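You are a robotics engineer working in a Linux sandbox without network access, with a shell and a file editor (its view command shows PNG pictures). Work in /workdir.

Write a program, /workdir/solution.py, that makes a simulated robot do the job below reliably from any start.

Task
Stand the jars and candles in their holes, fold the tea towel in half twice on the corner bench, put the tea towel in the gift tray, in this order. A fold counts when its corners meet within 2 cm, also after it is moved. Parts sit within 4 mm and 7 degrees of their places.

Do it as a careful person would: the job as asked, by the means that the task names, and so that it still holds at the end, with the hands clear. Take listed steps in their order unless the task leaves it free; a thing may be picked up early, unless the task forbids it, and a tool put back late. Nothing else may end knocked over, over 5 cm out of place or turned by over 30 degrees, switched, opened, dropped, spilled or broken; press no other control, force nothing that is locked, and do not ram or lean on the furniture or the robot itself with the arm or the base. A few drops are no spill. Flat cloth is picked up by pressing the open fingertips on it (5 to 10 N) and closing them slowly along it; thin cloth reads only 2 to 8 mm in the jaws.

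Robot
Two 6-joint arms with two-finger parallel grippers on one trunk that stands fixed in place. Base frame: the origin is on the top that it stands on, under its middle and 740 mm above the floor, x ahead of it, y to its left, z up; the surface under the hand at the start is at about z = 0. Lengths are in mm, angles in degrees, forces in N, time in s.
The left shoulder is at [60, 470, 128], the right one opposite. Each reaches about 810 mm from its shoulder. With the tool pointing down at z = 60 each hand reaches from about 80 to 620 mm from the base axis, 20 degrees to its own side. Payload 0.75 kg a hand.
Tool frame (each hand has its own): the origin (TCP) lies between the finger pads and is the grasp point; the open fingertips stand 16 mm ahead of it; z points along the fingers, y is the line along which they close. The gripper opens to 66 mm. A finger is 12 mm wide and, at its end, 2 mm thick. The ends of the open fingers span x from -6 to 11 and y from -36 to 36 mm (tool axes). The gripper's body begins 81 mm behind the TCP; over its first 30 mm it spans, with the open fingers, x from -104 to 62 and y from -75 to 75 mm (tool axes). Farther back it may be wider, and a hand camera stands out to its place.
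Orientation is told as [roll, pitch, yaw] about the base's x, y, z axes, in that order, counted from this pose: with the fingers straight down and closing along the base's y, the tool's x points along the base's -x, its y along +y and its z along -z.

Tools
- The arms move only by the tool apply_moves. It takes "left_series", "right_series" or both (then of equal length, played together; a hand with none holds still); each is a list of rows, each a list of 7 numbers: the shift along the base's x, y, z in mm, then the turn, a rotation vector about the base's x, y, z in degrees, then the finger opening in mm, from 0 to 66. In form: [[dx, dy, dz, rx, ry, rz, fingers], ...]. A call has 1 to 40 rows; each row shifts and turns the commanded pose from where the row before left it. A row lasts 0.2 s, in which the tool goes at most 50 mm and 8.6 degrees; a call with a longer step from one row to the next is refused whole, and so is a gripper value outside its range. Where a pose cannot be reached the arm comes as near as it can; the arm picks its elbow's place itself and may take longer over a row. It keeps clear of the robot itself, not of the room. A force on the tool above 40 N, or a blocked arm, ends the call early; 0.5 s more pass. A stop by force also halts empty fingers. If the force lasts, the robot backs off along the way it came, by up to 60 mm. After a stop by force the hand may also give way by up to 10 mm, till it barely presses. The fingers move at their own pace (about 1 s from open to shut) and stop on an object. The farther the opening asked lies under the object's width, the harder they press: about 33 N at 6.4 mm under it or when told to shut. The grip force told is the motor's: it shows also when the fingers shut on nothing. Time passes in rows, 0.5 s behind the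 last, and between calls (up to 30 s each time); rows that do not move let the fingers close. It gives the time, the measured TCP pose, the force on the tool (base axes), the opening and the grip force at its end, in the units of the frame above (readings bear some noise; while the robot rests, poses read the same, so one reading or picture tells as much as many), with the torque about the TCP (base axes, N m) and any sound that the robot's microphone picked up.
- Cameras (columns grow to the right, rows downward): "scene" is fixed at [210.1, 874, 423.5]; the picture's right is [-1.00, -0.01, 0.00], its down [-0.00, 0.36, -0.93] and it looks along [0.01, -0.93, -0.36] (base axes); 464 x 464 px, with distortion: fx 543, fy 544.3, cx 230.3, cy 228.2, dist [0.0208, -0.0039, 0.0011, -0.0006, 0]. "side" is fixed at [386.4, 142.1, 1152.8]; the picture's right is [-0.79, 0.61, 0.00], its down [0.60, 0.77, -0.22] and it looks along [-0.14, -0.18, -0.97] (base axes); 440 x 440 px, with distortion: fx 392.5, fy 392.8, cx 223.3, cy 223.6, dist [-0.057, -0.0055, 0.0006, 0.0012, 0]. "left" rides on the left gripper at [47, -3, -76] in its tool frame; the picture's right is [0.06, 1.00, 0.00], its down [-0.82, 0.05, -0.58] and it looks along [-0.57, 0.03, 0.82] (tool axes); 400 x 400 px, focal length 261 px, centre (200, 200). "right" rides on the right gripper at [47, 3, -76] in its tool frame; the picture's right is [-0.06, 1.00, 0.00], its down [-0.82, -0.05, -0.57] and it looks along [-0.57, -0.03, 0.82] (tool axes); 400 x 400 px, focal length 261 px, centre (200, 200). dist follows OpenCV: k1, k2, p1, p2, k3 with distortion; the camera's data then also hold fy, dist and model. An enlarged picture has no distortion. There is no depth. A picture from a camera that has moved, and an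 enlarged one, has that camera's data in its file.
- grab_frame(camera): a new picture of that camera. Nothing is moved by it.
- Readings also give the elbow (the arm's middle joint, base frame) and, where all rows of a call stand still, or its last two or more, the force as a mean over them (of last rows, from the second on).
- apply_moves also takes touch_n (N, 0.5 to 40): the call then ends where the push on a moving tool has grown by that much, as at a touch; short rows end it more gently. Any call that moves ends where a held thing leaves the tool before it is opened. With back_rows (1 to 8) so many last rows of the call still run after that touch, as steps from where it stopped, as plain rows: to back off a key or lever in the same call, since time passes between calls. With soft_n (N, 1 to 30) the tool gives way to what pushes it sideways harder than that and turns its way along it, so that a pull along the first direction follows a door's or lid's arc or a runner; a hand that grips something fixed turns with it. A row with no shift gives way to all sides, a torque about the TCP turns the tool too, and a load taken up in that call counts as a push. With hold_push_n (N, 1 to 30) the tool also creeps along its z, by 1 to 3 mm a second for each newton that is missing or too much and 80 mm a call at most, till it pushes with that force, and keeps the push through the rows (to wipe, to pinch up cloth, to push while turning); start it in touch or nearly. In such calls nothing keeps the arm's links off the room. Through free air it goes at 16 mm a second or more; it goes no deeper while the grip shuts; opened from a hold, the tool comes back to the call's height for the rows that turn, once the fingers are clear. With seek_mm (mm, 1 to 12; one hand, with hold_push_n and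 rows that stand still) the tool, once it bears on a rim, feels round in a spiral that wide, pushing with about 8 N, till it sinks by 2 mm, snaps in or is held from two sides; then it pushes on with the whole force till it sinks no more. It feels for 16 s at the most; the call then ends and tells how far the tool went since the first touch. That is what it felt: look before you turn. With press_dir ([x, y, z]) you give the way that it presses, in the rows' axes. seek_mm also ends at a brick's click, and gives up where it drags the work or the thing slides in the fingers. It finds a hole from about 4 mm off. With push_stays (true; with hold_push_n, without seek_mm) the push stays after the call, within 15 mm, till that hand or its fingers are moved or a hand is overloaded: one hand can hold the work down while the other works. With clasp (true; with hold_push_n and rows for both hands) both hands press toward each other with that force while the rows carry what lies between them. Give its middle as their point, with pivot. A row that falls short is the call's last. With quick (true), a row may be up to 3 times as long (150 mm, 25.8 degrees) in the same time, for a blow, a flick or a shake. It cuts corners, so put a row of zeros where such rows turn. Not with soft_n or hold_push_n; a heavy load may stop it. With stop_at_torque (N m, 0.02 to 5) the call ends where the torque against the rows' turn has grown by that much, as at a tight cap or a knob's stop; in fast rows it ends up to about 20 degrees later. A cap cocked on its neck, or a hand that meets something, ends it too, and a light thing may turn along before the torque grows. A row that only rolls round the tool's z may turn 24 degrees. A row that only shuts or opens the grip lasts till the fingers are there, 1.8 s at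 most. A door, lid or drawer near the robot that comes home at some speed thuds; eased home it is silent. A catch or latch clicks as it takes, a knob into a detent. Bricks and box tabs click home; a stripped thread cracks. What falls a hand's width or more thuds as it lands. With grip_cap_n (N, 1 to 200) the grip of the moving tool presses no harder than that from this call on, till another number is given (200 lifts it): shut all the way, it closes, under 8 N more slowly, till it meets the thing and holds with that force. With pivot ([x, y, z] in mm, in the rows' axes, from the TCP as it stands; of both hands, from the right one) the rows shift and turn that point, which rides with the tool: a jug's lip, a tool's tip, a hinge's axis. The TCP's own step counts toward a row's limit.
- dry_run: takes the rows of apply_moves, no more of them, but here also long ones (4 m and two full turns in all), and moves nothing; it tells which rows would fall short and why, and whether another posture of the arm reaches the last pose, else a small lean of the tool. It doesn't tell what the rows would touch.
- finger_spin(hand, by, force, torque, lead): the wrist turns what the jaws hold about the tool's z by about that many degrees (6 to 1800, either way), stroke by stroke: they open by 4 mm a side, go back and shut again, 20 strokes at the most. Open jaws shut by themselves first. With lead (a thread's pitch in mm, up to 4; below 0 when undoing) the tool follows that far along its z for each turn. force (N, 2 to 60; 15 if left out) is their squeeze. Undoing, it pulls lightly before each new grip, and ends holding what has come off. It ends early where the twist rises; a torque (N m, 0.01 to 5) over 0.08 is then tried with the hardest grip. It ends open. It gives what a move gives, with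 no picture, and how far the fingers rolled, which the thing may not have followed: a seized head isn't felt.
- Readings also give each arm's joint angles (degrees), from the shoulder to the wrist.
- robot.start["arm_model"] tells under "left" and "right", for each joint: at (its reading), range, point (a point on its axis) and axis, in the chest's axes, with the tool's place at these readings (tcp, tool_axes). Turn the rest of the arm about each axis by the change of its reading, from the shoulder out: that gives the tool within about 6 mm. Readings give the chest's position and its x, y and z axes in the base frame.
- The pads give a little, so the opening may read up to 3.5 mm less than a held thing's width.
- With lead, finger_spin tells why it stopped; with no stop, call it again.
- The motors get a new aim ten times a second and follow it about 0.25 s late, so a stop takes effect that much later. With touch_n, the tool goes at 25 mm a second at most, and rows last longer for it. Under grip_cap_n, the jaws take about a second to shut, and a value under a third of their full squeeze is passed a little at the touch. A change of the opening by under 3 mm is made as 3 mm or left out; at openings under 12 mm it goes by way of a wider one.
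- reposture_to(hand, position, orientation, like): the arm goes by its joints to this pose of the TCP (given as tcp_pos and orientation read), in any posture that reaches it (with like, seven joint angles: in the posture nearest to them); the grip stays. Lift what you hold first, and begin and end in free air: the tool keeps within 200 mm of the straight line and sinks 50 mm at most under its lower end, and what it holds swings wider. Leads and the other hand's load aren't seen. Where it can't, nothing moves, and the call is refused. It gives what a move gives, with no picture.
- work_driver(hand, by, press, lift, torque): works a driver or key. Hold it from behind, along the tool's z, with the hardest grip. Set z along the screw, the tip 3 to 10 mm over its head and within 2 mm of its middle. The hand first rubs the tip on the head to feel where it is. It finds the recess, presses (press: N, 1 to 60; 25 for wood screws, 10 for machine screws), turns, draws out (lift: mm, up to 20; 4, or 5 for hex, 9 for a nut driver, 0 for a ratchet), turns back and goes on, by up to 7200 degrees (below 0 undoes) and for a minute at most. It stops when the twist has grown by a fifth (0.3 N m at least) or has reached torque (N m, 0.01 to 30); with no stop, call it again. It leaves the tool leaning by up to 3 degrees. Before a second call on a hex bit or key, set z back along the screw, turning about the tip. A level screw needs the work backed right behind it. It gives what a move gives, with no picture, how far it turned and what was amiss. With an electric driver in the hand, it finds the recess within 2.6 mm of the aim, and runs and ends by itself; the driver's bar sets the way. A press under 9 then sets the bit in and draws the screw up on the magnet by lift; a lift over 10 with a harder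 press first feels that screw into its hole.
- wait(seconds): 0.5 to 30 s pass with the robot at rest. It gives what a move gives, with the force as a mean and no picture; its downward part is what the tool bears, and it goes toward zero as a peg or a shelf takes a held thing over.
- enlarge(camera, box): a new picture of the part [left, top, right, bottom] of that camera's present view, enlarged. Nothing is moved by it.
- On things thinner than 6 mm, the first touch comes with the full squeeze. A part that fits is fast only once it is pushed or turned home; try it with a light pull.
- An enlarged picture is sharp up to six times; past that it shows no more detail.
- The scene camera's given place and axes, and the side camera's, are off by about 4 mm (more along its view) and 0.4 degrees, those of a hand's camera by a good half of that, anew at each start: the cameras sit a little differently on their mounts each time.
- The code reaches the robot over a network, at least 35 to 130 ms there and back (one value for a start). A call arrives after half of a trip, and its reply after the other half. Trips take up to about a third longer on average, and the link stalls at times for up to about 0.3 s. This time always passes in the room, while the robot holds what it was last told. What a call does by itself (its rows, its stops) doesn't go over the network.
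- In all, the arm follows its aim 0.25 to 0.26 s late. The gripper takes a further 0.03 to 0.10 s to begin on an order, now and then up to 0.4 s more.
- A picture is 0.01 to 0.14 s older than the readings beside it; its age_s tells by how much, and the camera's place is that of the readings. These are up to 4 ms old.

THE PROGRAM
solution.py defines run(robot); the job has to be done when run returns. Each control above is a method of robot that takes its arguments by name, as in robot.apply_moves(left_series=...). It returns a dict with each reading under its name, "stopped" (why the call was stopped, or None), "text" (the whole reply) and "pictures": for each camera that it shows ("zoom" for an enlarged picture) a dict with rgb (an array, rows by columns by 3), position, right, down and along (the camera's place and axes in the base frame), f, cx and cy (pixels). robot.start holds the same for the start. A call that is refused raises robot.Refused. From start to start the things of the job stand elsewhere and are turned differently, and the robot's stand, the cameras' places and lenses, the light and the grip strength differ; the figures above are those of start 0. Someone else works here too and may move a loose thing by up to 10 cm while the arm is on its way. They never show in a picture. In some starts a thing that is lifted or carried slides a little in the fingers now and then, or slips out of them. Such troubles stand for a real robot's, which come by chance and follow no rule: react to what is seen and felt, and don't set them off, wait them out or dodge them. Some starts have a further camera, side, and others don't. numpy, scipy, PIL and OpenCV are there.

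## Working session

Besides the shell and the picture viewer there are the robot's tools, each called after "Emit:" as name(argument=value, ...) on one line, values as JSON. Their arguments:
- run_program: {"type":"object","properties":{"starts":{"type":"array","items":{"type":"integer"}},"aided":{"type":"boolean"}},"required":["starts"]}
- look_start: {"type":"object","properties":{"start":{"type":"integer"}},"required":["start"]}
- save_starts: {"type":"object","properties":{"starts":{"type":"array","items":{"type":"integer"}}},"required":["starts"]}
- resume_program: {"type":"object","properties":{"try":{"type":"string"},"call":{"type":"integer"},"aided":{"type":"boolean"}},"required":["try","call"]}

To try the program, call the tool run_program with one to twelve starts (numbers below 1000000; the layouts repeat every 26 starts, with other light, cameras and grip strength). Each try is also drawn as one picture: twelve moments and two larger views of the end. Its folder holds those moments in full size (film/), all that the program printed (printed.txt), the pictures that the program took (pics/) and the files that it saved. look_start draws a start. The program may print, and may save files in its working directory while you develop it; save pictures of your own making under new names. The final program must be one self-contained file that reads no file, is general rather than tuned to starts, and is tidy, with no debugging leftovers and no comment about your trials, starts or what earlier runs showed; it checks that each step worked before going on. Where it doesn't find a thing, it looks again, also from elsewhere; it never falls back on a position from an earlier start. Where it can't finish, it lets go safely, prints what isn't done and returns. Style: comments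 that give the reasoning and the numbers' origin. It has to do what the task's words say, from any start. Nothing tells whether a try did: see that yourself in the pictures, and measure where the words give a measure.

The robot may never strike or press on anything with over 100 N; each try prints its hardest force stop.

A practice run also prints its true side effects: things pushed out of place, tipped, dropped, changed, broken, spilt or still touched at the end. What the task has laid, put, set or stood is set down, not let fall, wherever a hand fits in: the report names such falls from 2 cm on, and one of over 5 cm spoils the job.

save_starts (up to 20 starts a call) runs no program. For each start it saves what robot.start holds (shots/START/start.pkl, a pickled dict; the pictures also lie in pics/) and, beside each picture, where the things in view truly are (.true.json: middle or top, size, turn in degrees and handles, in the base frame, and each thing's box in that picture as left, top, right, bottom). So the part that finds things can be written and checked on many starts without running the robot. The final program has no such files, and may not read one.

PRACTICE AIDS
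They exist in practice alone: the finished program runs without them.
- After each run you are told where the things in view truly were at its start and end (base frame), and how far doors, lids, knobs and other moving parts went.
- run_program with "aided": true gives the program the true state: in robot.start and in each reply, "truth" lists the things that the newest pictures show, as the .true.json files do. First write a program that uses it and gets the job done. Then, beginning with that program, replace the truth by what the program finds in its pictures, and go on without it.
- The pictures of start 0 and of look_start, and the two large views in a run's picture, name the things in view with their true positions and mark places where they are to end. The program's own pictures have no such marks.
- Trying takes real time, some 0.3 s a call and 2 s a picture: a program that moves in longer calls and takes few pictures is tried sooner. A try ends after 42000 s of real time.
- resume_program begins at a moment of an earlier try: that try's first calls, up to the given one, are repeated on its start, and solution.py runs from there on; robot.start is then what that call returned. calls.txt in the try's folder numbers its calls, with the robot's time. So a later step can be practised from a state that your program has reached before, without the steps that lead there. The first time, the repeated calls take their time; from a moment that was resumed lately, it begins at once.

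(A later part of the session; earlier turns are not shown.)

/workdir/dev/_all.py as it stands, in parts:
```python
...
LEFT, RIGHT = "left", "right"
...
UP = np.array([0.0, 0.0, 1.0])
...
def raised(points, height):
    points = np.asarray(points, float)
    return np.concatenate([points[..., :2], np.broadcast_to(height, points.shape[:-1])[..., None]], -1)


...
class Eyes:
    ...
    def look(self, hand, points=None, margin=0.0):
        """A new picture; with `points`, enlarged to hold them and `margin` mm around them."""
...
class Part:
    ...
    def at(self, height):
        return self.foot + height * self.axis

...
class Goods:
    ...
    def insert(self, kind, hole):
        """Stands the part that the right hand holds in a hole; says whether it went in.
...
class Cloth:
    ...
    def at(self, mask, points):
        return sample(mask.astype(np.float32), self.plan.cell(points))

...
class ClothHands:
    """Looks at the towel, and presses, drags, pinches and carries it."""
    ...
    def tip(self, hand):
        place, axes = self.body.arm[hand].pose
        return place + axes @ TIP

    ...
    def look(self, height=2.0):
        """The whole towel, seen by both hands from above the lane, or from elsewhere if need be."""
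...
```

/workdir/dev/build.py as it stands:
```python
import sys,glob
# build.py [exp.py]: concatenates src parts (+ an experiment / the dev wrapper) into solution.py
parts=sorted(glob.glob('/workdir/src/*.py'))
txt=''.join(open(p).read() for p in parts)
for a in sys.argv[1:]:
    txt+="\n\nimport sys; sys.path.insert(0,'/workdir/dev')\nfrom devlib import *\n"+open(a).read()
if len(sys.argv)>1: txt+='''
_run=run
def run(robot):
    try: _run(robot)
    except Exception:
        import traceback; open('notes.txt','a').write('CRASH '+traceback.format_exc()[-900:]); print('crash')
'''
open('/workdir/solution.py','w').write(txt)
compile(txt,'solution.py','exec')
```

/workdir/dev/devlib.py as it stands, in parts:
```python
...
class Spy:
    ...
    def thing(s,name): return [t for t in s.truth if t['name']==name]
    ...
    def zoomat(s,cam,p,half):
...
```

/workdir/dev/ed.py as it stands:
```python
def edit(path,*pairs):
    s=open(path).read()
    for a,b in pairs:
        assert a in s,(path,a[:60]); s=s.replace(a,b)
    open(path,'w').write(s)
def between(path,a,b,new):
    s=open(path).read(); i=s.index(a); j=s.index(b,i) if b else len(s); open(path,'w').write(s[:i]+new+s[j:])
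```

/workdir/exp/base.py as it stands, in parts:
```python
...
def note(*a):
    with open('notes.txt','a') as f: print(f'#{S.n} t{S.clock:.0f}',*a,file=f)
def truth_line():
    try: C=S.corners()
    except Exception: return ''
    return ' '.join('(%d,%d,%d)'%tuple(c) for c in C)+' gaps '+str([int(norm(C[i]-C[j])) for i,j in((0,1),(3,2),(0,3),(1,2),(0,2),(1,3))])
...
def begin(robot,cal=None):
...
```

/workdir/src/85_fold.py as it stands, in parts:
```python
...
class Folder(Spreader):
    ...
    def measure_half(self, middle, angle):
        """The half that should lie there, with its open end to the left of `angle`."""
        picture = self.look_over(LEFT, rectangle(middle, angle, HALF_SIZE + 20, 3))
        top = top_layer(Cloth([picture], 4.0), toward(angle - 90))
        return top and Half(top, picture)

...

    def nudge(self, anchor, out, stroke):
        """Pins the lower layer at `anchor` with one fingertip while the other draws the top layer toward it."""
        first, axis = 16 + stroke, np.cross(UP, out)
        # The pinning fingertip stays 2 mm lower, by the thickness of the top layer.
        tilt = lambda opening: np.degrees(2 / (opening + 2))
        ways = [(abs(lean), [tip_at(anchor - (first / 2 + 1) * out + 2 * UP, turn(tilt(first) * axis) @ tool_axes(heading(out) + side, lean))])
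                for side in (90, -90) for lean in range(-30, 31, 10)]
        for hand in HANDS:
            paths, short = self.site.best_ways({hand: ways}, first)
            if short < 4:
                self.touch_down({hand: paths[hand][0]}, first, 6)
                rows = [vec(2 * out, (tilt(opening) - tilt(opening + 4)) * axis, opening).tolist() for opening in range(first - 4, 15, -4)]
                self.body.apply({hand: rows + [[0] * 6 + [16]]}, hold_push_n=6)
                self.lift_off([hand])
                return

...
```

```bash
cd /workdir && cat runs/097_start7/notes.txt runs/098_start15/notes.txt; python3 dev/pics.py 097 4 400 7:5,6,9,10; cp viz/a.png viz/b.png; python3 dev/pics.py 098 4 400 15:5,6,9,10; python3 -c "
import cv2,numpy as np
cv2.imwrite('viz/a.png',np.vstack([cv2.imread('viz/b.png'),cv2.imread('viz/a.png')]))"; cat dev/pics.py
```

```text
#1 t684 (195,163,1) (209,165,1) (472,142,3) (462,144,3) gaps [14, 10, 267, 264, 277, 253]
#3 t686 HALF [2] Half(325,51,0)a-92 e1/3 s10/0 c196/196 (195,163,1) (209,165,1) (472,142,3) (462,144,3) gaps [14, 10, 267, 264, 277, 253]
#12 t699 step 1 pic 4 65.9 2.2 [295. 330. 266.] [214. -20.  28.]
#15 t705 step 2 pic 5 65.9 2.2 [201.  27.  44.] [213. -21.  29.]
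#18 t708 step 3 pic 6 65.8 2.2 [237.  23.  31.] [213. -21.  29.]
#20 t709 step 4 pic 7 65.8 2.2 [246.  70.  31.] [211. -27.  18.]
#22 t711 step 5 pic 8 65.9 2.2 [242. 124.  31.] [211. -27.  18.]
#28 t716 step 10 pic 9 11.9 2.2 [227. 124.  10.] [211. -27.  18.]
#34 t727 True
#36 t731 QUARTER [10] ('(383,43,0)', -4, 145, 200, np.float64(0.95)) (465,132,1) (447,137,7) (456,139,3) (446,140,3) gaps [19, 10, 20, 10, 11, 5]
#1 t620 (248,154,7) (256,152,1) (519,91,1) (510,98,1) gaps [10, 11, 267, 269, 278, 259]
#3 t622 HALF [2] Half(350,32,0)a-102 e0/0 s6/2 c197/196 (248,154,7) (256,152,1) (519,91,1) (510,98,1) gaps [10, 11, 267, 269, 278, 259]
#12 t636 step 1 pic 4 65.9 1.9 [294. 332. 273.] [228. -22.  35.]
#15 t642 step 2 pic 5 65.9 1.9 [222.  27.  42.] [228. -23.  36.]
#18 t644 step 3 pic 6 65.9 1.9 [260.  17.  34.] [228. -24.  36.]
#20 t646 step 4 pic 7 65.9 1.9 [270.  61.  30.] [225. -31.  20.]
#22 t648 step 5 pic 8 65.9 1.9 [279. 118.  31.] [225. -31.  19.]
#28 t653 step 10 pic 9 12.0 1.9 [264. 119.  10.] [224. -32.  18.]
#34 t665 True
#36 t670 QUARTER [10] ('(415,22,0)', -16, 141, 201, np.float64(0.95)) (515,90,5) (502,100,9) (522,92,1) (516,99,1) gaps [16, 9, 9, 22, 8, 16]
# pics.py RUN cols size n n n...: raw pictures of a run
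import sys,cv2,numpy as np,glob,os
run,cols,size=sys.argv[1],int(sys.argv[2]),int(sys.argv[3]); ims=[]
for a in sys.argv[4:]:
    r=run
    if ':' in a: s,a=a.split(':'); r=f'{run}_start{s}'
    r=glob.glob(f'/workdir/runs/{r}' if ':' in a or 'start' in r else f'/workdir/runs/{r}_*')[0]; lo,hi=(a.split('-')+[a])[:2]
    for n in range(int(lo),int(hi)+1):
        if not os.path.exists(f'{r}/p{n:03d}.png'): continue
        im=cv2.resize(cv2.imread(f'{r}/p{n:03d}.png'),(size,size),interpolation=cv2.INTER_AREA); cv2.putText(im,f"{r.split('start')[-1]}:{n}",(4,14),0,.5,(0,255,255),2); ims.append(im)
ims+=[ims[0]*0]*(-len(ims)%cols); cv2.imwrite('/workdir/viz/a.png',np.vstack([np.hstack(ims[i:i+cols]) for i in range(0,len(ims),cols)]))Traceback (most recent call last):
  File "/workdir/dev/pics.py", line 8, in <module>
    for n in range(int(lo),int(hi)+1):
                   ~~~^^^^
ValueError: invalid literal for int() with base 10: '5,6,9,10'
Traceback (most recent call last):
  File "/workdir/dev/pics.py", line 8, in <module>
    for n in range(int(lo),int(hi)+1):
                   ~~~^^^^
ValueError: invalid literal for int() with base 10: '5,6,9,10'
```

View /workdir/viz/a.png

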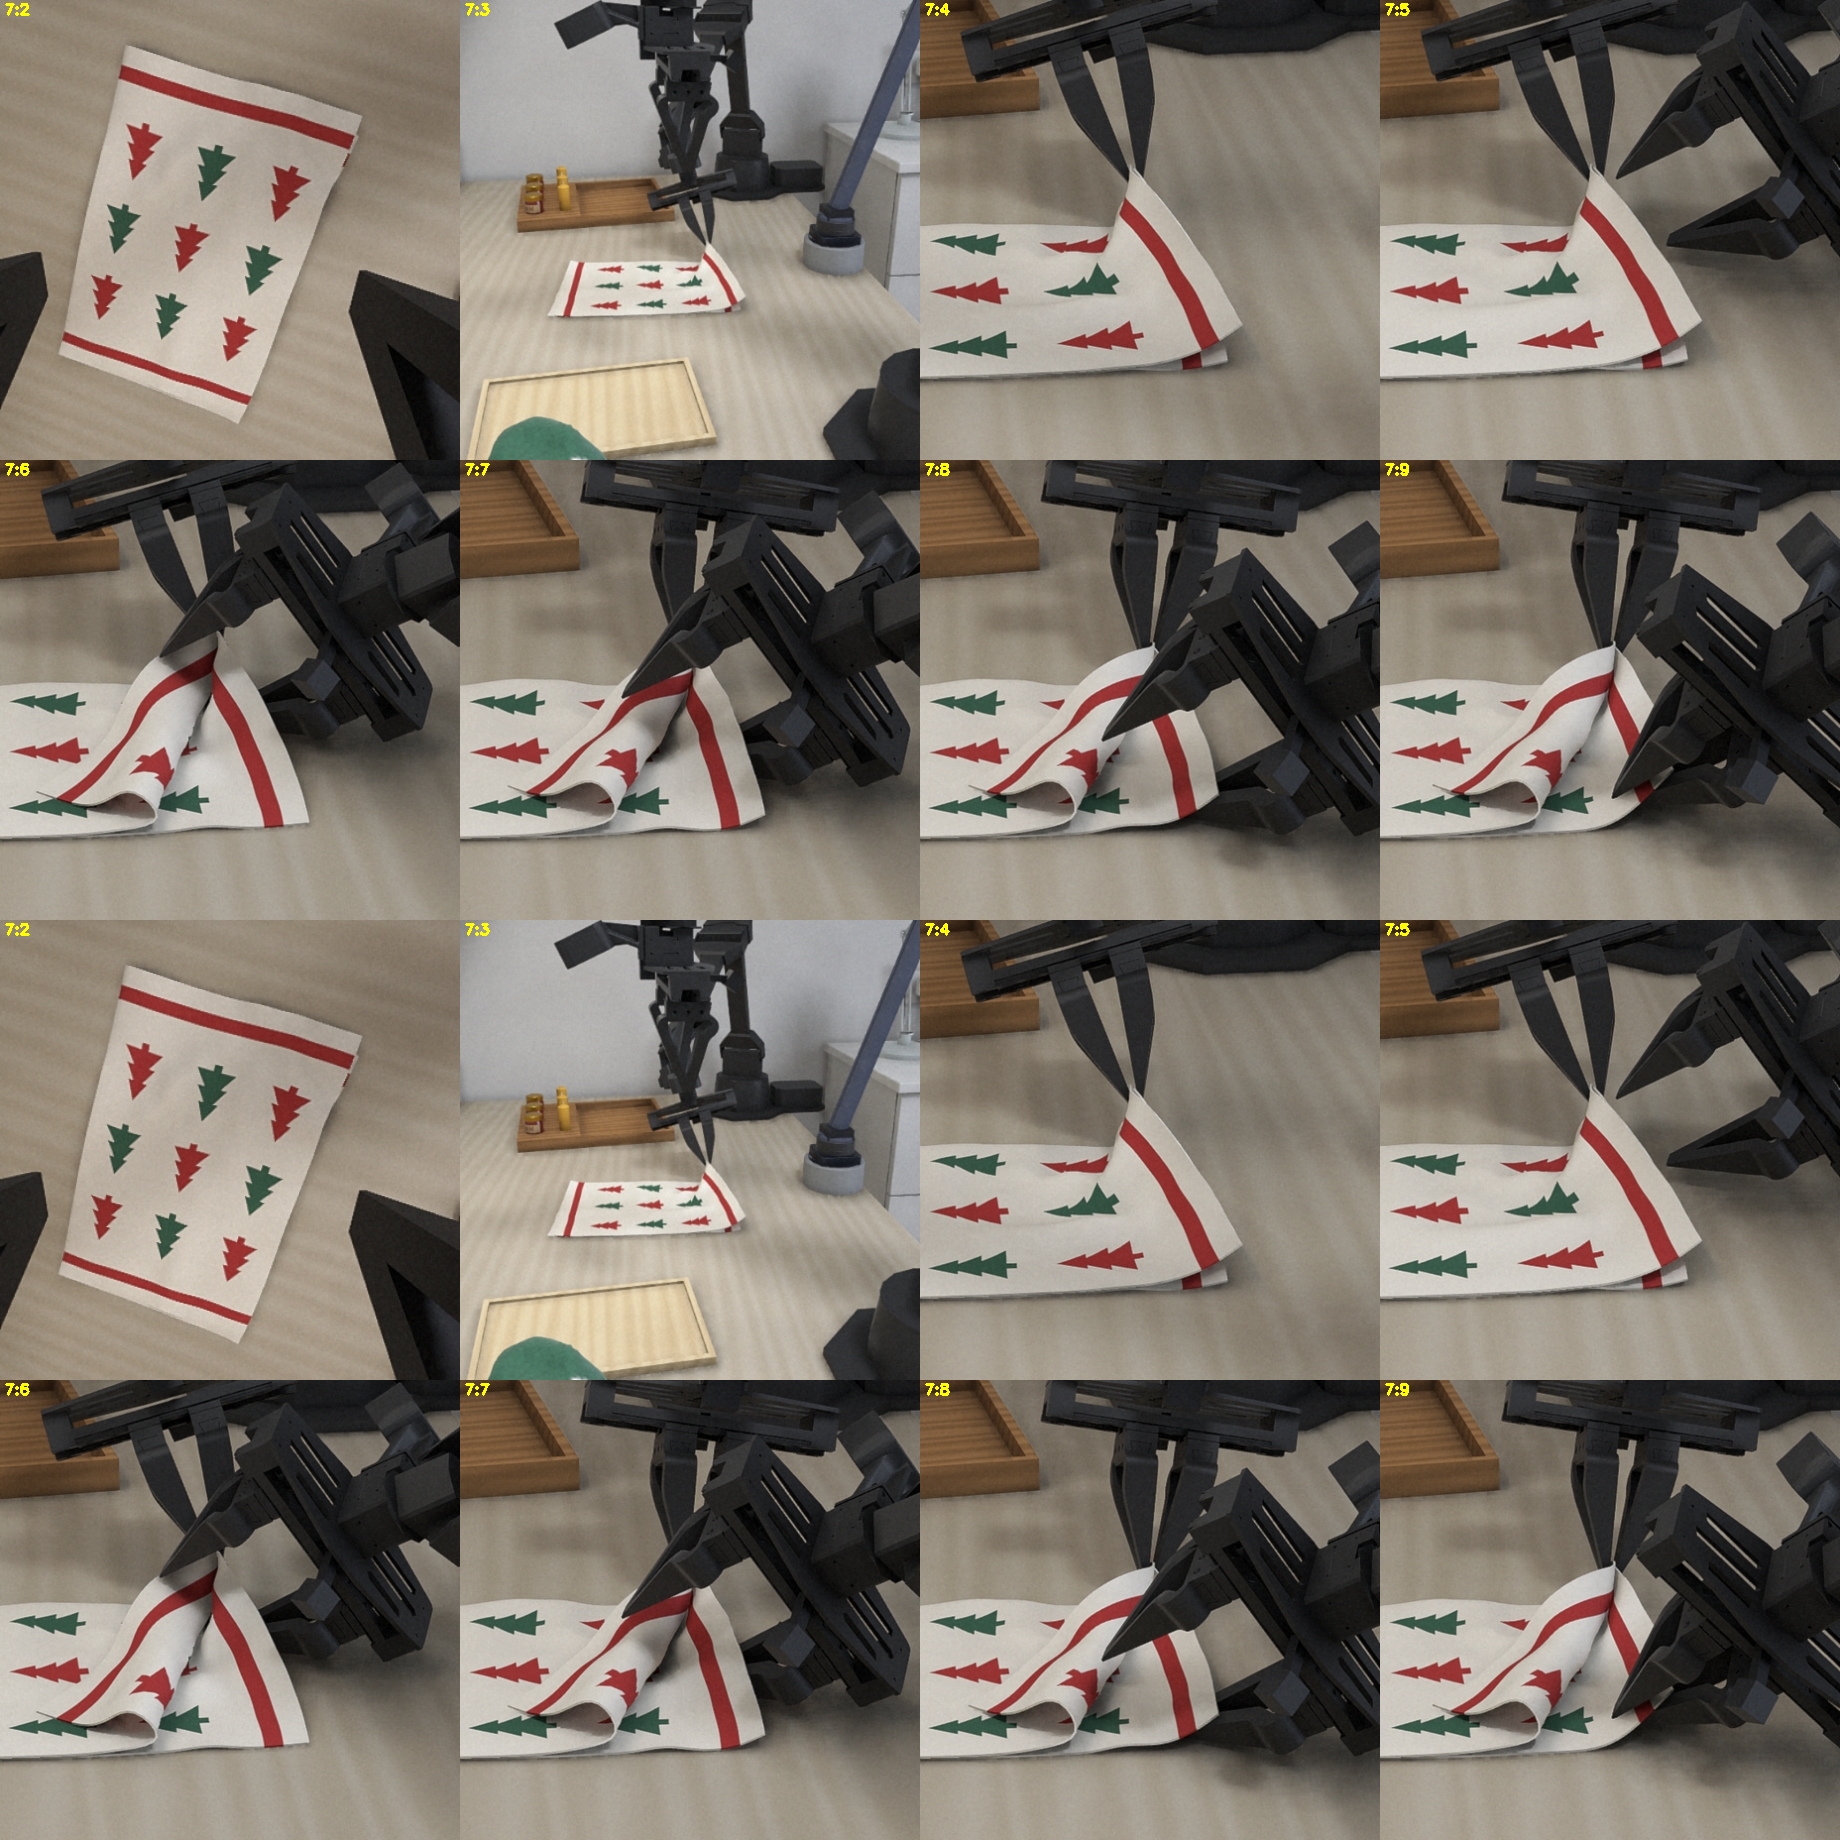

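```bash
cd /workdir && cat > dev/pics.py <<'EOF'
# pics.py RUN cols size [RUN/]start:n-m,k ...: raw pictures of a run
import sys,cv2,numpy as np,glob,os
run,cols,size=sys.argv[1],int(sys.argv[2]),int(sys.argv[3]); ims=[]
if os.path.exists('/workdir/viz/a.png'): os.remove('/workdir/viz/a.png')
for a in sys.argv[4:]:
    if '/' in a: run,a=a.split('/')
    r=run
    if ':' in a: s,a=a.split(':'); r=f'{run}_start{s}'
    r=glob.glob(f'/workdir/runs/{r}' if 'start' in r else f'/workdir/runs/{r}_*')[0]
    for rng in a.split(','):
      lo,hi=(rng.split('-')+[rng])[:2]
      for n in range(int(lo),int(hi)+1):
        if not os.path.exists(f'{r}/p{n:03d}.png'): continue
        im=cv2.resize(cv2.imread(f'{r}/p{n:03d}.png'),(size,size),interpolation=cv2.INTER_AREA); cv2.putText(im,f"{r.split('start')[-1]}:{n}",(4,14),0,.5,(0,255,255),2); ims.append(im)
ims+=[ims[0]*0]*(-len(ims)%cols); cv2.imwrite('/workdir/viz/a.png',np.vstack([np.hstack(ims[i:i+cols]) for i in range(0,len(ims),cols)]))
EOF
cat > exp/n3.py <<'EOF'
def run(robot):
    begin(robot,'093')
    e.look(LEFT)
    half=t.measure_half(raised(S.thing('tea towel')[0]['centre'],0),0)
    top=half.top; spot=top.at(30,-135)
    def shot(m): S.zoomat('scene',spot+5*UP,45); note(m,'pic',S.np,L.opening,t.tip(LEFT).round(1),truth_line())
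    _td=ClothHands.touch_down
    def td(self,*a,**k): _td(self,*a,**k); shot('down')
    ClothHands.touch_down=td
    _lo=ClothHands.lift_off
    def lo(self,*a,**k): shot('stroke'); _lo(self,*a,**k); shot('off')
    ClothHands.lift_off=lo
    side=max((1,-1),key=lambda s:half.side_gap[s]); spot=top.at(30,side*135)
    for stroke in (8,20):
        top=half.top; gap=half.side_gap[side]; out=side*top.v
        t.nudge(top.at(30,side*135)+min(gap-3,16)*out,out,stroke)
        half=t.measure_half(half.middle,top.angle+90)
EOF
python3 dev/build.py exp/base.py exp/n3.py
```

```text
(no output)
```

Emit:
resume_program(try="093_start7", call=411, aided=true)

```text
start 7: the program ran to its end; ended at 716 s after 26 calls; force stops 0; side effects: none; picture: runs/099_start7/film.png
truly, at the start (base frame, mm): gift tray middle [410.0, -368.0, 12.0], turned -85.0 degrees; jam jar middle [321.0, 388.0, 33.0], turned -86.0 degrees; jam jar middle [395.0, 393.0, 33.0], turned -86.0 degrees; jam jar middle [456.0, 390.0, 33.0], turned 130.0 degrees; beeswax candle middle [326.0, 320.0, 41.0], turned -86.0 degrees; beeswax candle middle [392.0, 311.0, 41.0], turned -76.0 degrees; beeswax candle middle [473.0, 330.0, 41.0], turned -86.0 degrees; tea towel middle [447.0, 113.0, 21.0], its own corners [[483.0, 220.0, 1.0], [398.0, 104.0, 1.0], [431.0, -8.0, 1.0], [537.0, 188.0, 2.0]], 19% lying open; corner bench top [350.0, 28.0, 0.0], turned -90.0 degrees; gift tray top [353.0, -373.0, 6.0], turned -85.0 degrees; plywood goods board middle [397.0, 361.0, 5.0], turned -86.0 degrees; green t-shirt middle [428.0, 560.0, 35.0], its own corners (two of the hem, then the upper outer ends) [[331.0, 539.0, 2.0], [421.0, 525.0, 1.0], [500.0, 489.0, 1.0], [394.0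, 658.0, 1.0]], the middle of its top edge [526.0, 599.0, 8.0], 22% lying open
truly, at the end (base frame, mm): gift tray middle [410.0, -368.0, 12.0], turned -85.0 degrees; jam jar middle [532.0, -356.0, 33.0], turned 147.0 degrees; jam jar middle [525.0, -282.0, 33.0], turned 148.0 degrees; jam jar middle [539.0, -432.0, 33.0], turned -16.0 degrees; beeswax candle middle [479.0, -437.0, 41.0], turned 168.0 degrees; beeswax candle middle [472.0, -362.0, 41.0], turned 169.0 degrees; beeswax candle middle [465.0, -288.0, 41.0], turned 157.0 degrees; tea towel middle [328.0, 59.0, 2.0], its own corners [[195.0, 163.0, 1.0], [209.0, 165.0, 1.0], [472.0, 141.0, 2.0], [462.0, 143.0, 3.0]], 51% lying open; corner bench top [350.0, 28.0, 0.0], turned -90.0 degrees; gift tray top [353.0, -373.0, 6.0], turned -85.0 degrees; plywood goods board middle [397.0, 361.0, 5.0], turned -86.0 degrees
```

```bash
cd /workdir && cat runs/099_start7/notes.txt; python3 dev/pics.py 099 3 420 7:4-6,8-10
```

```text
#3 t686 HALF [2] Half(325,51,0)a-92 e1/3 s10/0 c196/196 (195,163,1) (209,165,1) (472,142,3) (462,144,3) gaps [14, 10, 267, 264, 277, 253]
#9 t693 down pic 4 23.9 [453.6 109.7   3.7] (195,163,1) (209,165,1) (472,142,1) (463,143,2) gaps [14, 9, 268, 264, 277, 254]
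#11 t695 stroke pic 5 15.8 [456.9 108.9   3.5] (195,163,1) (209,165,1) (471,141,1) (462,143,2) gaps [14, 9, 267, 263, 276, 253]
#13 t697 off pic 6 16.1 [453.  111.9  43.5] (195,163,1) (209,165,1) (472,142,3) (462,143,3) gaps [14, 10, 267, 264, 277, 253]
#15 t700 HALF [7] Half(325,50,0)a-92 e1/3 s9/0 c196/196 (195,163,1) (209,165,1) (472,142,3) (462,143,3) gaps [14, 10, 267, 264, 277, 253]
#20 t708 down pic 8 35.6 [447.  108.3   3.3] (195,163,1) (209,165,1) (472,141,1) (463,143,2) gaps [14, 9, 268, 264, 277, 254]
#22 t710 stroke pic 9 15.5 [454.3 106.8   3.5] (195,163,1) (209,165,1) (470,140,1) (461,142,2) gaps [14, 9, 266, 262, 275, 253]
#24 t712 off pic 10 16.0 [451.4 109.9  43.9] (195,163,1) (209,165,1) (472,141,2) (462,143,3) gaps [14, 10, 267, 264, 277, 253]
#26 t716 HALF [11] Half(325,50,0)a-92 e1/3 s9/0 c196/196 (195,163,1) (209,165,1) (472,141,2) (462,143,3) gaps [14, 10, 267, 264, 277, 253]
```

View /workdir/viz/a.png

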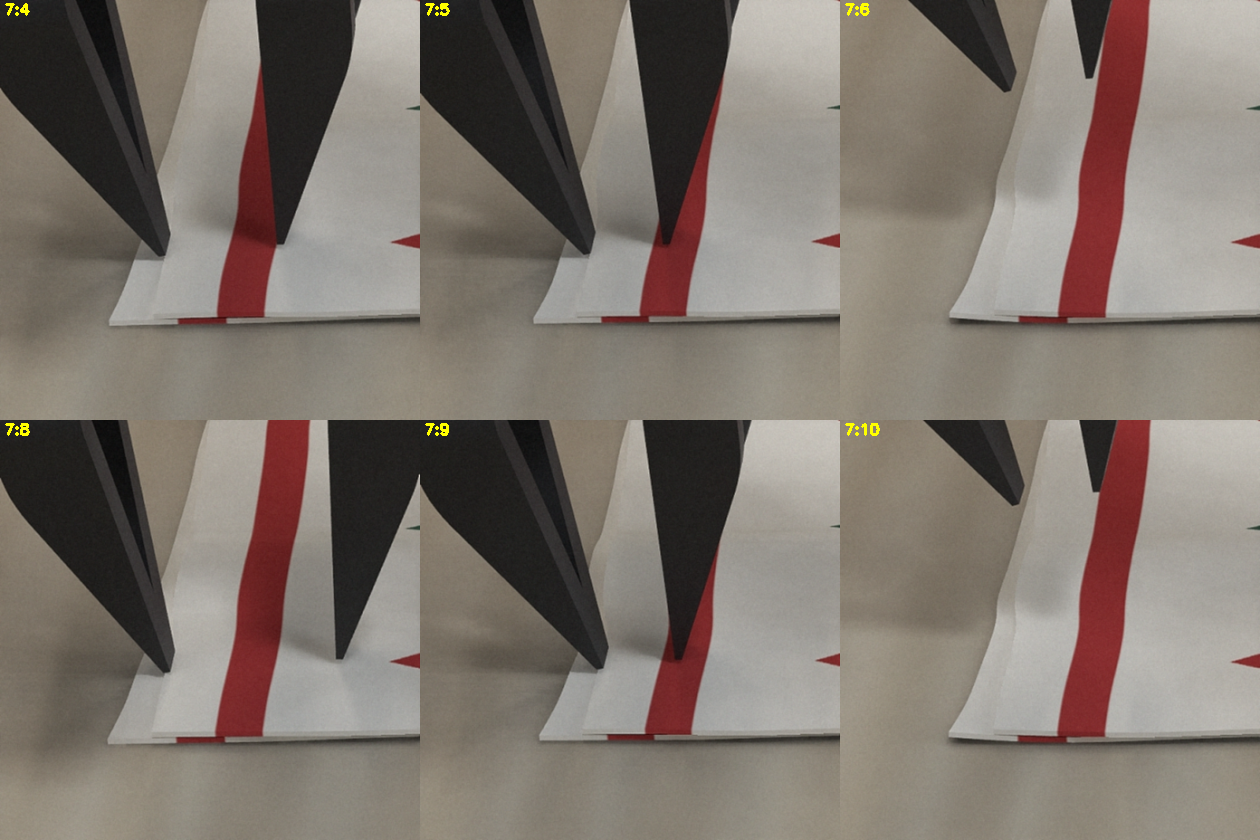

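```bash
cd /workdir && cat > /tmp/e1.py <<'EOF'
import sys; sys.path.insert(0,'dev')
from ed import *
P='src/85_fold.py'
edit(P,("def nudge(self, anchor, out, stroke):","def nudge(self, anchor, out, stroke, step):"),
("""        # The pinning fingertip stays 2 mm lower, by the thickness of the top layer.
        tilt = lambda opening: np.degrees(2 / (opening + 2))
""","""        # The pinning fingertip stays lower by `step`, for the thickness of the top layer.
        tilt = lambda opening: np.degrees(step / (opening + 2))
"""))
edit('exp/n3.py',("for stroke in (8,20):","for stroke,step in ((8,1.0),(8,0.0),(8,-1.0)):"),("out,out,stroke)","out,out,stroke,step)"))
EOF
python3 /tmp/e1.py; python3 dev/build.py exp/base.py exp/n3.py
```

```text
(no output)
```

Emit:
resume_program(try="093_start7", call=411, aided=true)

```text
start 7: the program ran to its end; ended at 729 s after 37 calls; force stops 0; side effects: none; picture: runs/100_start7/film.png
truly, at the start (base frame, mm): gift tray middle [410.0, -368.0, 12.0], turned -85.0 degrees; jam jar middle [321.0, 388.0, 33.0], turned -86.0 degrees; jam jar middle [395.0, 393.0, 33.0], turned -86.0 degrees; jam jar middle [456.0, 390.0, 33.0], turned 130.0 degrees; beeswax candle middle [326.0, 320.0, 41.0], turned -86.0 degrees; beeswax candle middle [392.0, 311.0, 41.0], turned -76.0 degrees; beeswax candle middle [473.0, 330.0, 41.0], turned -86.0 degrees; tea towel middle [447.0, 113.0, 21.0], its own corners [[483.0, 220.0, 1.0], [398.0, 104.0, 1.0], [431.0, -8.0, 1.0], [537.0, 188.0, 2.0]], 19% lying open; corner bench top [350.0, 28.0, 0.0], turned -90.0 degrees; gift tray top [353.0, -373.0, 6.0], turned -85.0 degrees; plywood goods board middle [397.0, 361.0, 5.0], turned -86.0 degrees; green t-shirt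 middle [428.0, 560.0, 35.0], its own corners (two of the hem, then the upper outer ends) [[331.0, 539.0, 2.0], [421.0, 525.0, 1.0], [500.0, 489.0, 1.0], [394.0, 658.0, 1.0]], the middle of its top edge [526.0, 599.0, 8.0], 22% lying open
truly, at the end (base frame, mm): gift tray middle [410.0, -368.0, 12.0], turned -85.0 degrees; jam jar middle [532.0, -356.0, 33.0], turned 147.0 degrees; jam jar middle [525.0, -282.0, 33.0], turned 148.0 degrees; jam jar middle [539.0, -432.0, 33.0], turned -16.0 degrees; beeswax candle middle [479.0, -437.0, 41.0], turned 168.0 degrees; beeswax candle middle [472.0, -362.0, 41.0], turned 169.0 degrees; beeswax candle middle [465.0, -288.0, 41.0], turned 157.0 degrees; tea towel middle [335.0, 61.0, 2.0], its own corners [[201.0, 166.0, 1.0], [213.0, 168.0, 1.0], [482.0, 140.0, 2.0], [475.0, 143.0, 3.0]], 51% lying open; corner bench top [350.0, 28.0, 0.0], turned -90.0 degrees; gift tray top [353.0, -373.0, 6.0], turned -85.0 degrees; plywood goods board middle [397.0, 361.0, 5.0], turned -86.0 degrees
```

```bash
cd /workdir && cat runs/100_start7/notes.txt; python3 dev/pics.py 100 3 340 7:4-6,8-10,12-14
```

```text
#3 t686 HALF [2] Half(325,51,0)a-92 e1/3 s10/0 c196/196 (195,163,1) (209,165,1) (472,142,3) (462,144,3) gaps [14, 10, 267, 264, 277, 253]
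#9 t693 down pic 4 23.9 [454.4 109.3   3.2] (195,163,1) (209,165,1) (473,141,1) (464,143,2) gaps [14, 9, 269, 265, 278, 255]
#11 t695 stroke pic 5 16.0 [456.5 109.5   3.3] (195,163,1) (209,165,1) (472,141,1) (463,143,2) gaps [14, 9, 268, 264, 277, 254]
#13 t696 off pic 6 16.0 [454.8 113.4  44.2] (195,163,1) (209,165,1) (473,142,3) (464,144,3) gaps [14, 9, 269, 265, 278, 255]
#15 t700 HALF [7] Half(326,51,0)a-93 e1/2 s10/-0 c196/196 (195,163,1) (209,165,1) (473,142,3) (464,144,3) gaps [14, 9, 269, 265, 278, 255]
#20 t708 down pic 8 23.7 [455.3 109.1   3.4] (195,163,1) (209,165,1) (473,142,1) (464,143,2) gaps [14, 9, 269, 265, 278, 255]
#22 t709 stroke pic 9 14.8 [457.2 108.    3.2] (195,163,1) (208,166,1) (474,141,1) (466,142,3) gaps [13, 8, 271, 267, 279, 259]
#24 t710 off pic 10 14.1 [455.6 111.8  43.6] (195,163,1) (208,166,1) (476,141,2) (468,143,3) gaps [13, 8, 273, 269, 281, 261]
#26 t714 HALF [11] Half(327,52,0)a-93 e0/1 s9/2 c196/196 (195,163,1) (208,166,1) (476,141,2) (468,143,3) gaps [13, 8, 273, 269, 281, 261]
#31 t722 down pic 12 23.9 [458.  108.9   3.6] (195,163,1) (208,166,1) (477,140,1) (469,142,2) gaps [13, 8, 274, 270, 282, 262]
#33 t724 stroke pic 13 16.0 [459.5 109.1   3.6] (201,166,1) (213,168,1) (482,139,4) (475,142,4) gaps [12, 7, 275, 270, 282, 263]
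#35 t726 off pic 14 16.0 [457.5 112.7  46.5] (201,166,1) (213,168,1) (482,140,2) (475,143,3) gaps [12, 7, 274, 270, 282, 263]
#37 t729 HALF [15] Half(331,53,0)a-94 e0/0 s9/2 c196/196 (201,166,1) (213,168,1) (482,140,2) (475,143,3) gaps [12, 7, 274, 270, 282, 263]
```

View /workdir/viz/a.png

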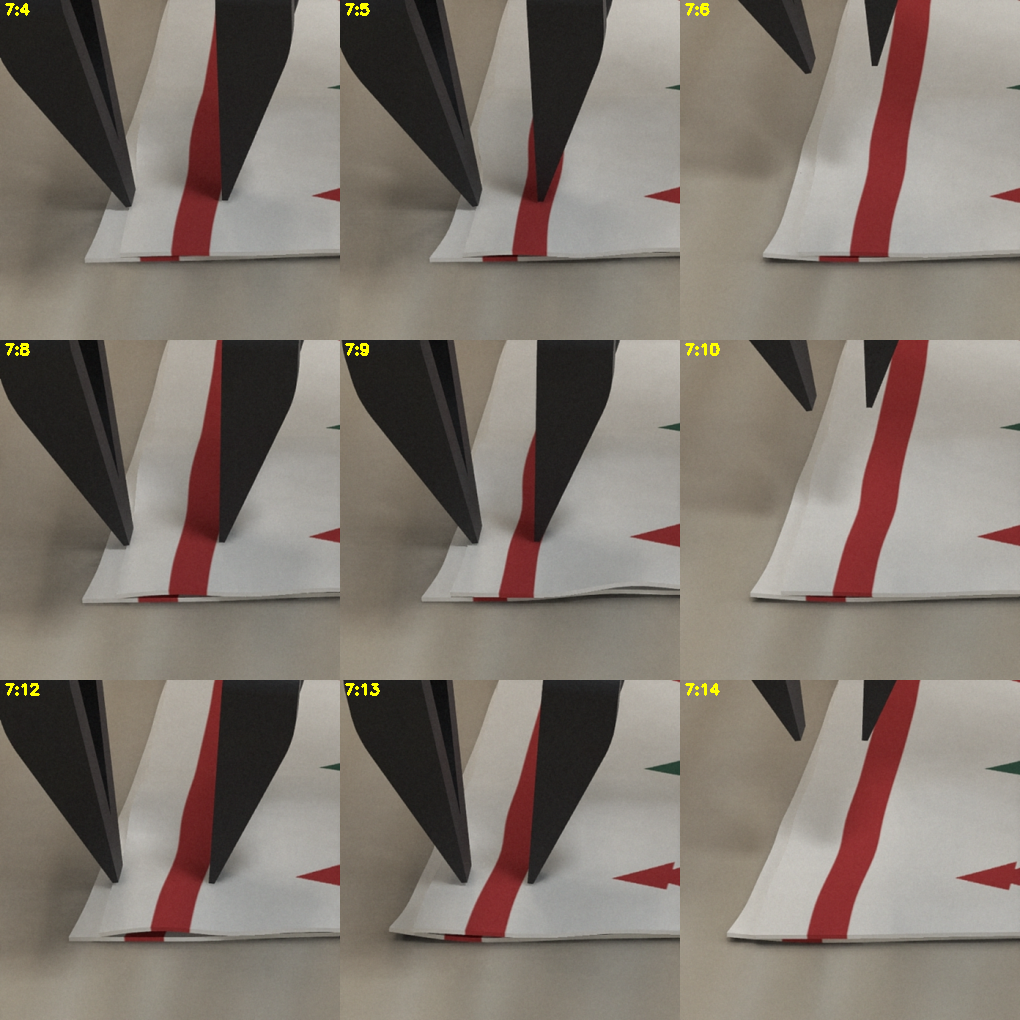

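```bash
cd /workdir; grep -h "HALF" runs/0[89]*/notes.txt | grep -v None | wc -l
```

```text
64
```

```bash
cd /workdir && for d in runs/0[6-9]*_start*; do [ -f $d/notes.txt ] || continue; l=$(grep "HALF" $d/notes.txt | grep -v None | sed 's/.*Half([^ ]* //; s/ c[0-9na/-]* .*gaps \[\([0-9]*\), \([0-9]*\),.*/=\1,\2/' | tr '\n' '|'); [ -n "$l" ] && echo "${d##*/} $l" | cut -c1-200; done | tail -50
```

```text
089_start15 e27/0 s2/10=24,44|e11/6 s-6/10=18,41|e19/4 s2/11=18,36|e13/5 s2/10=17,32|e11/6 s2/9=17,28|e10/6 s2/8=17,28|e10/6 s2/8=17,28|e10/6 s2/8=18,29|e10/6 s2/8=18,27|
089_start24 e26/4 s5/15=16,36|e26/6 s2/10=15,30|e18/6 s3/10=15,25|e18/6 s2/10=15,25|e18/6 s3/10=15,25|e18/6 s3/9=15,25|e18/6 s3/10=15,25|e18/6 s3/10=15,25|e18/6 s3/10=15,25|
089_start3 e24/4 snan/2=134,50|enan/28 s1/6=126,104|enan/20 s0/6=127,102|enan/15 s1/6=123,102|enan/36 s1/9=115,103|enan/25 s0/8=109,103|enan/15 s0/6=106,103|enan/24 s0/7=104,103|enan/18 s-4/6=105,103|
089_start7 e23/8 s5/2=56,26|e6/6 s3/-0=56,25|
090_start7 e1/0 s9/1=13,10|
092_start7 e1/0 s9/1=13,10|e-2/2 s10/-2=10,11|e4/5 s8/-4=9,11|e3/1 s6/-2=5,11|e7/-1 s7/-0=8,14|e5/0 s7/-2=6,13|e7/-0 s6/-1=7,13|e5/-0 s6/1=7,13|
093_start10 e2/12 s32/0=43,33|
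093_start15 e1/0 s12/1=13,21|e0/1 s14/1=14,20|e0/0 s11/2=14,15|e-0/0 s12/2=14,14|e0/0 s6/2=10,11|
093_start3 e-0/0 s5/2=9,5|e2/1 s7/3=6,6|e2/1 s7/3=6,7|
093_start7 e0/0 s8/1=15,7|e2/3 s10/-0=14,10|e2/3 s10/-0=14,10|e2/3 s10/-0=14,10|e2/3 s10/0=14,10|e1/3 s10/-0=14,9|e1/3 s10/0=14,9|e2/3 s10/0=14,10|e2/3 s10/-0=14,10|e0/nan s11/41=32,9|e0/2 s10/-6=130,
096_start7 e2/3 s10/0=14,10|
097_start7 e1/3 s10/0=14,10|
098_start15 e0/0 s6/2=10,11|
099_start7 e1/3 s10/0=14,10|e1/3 s9/0=14,10|e1/3 s9/0=14,10|
```

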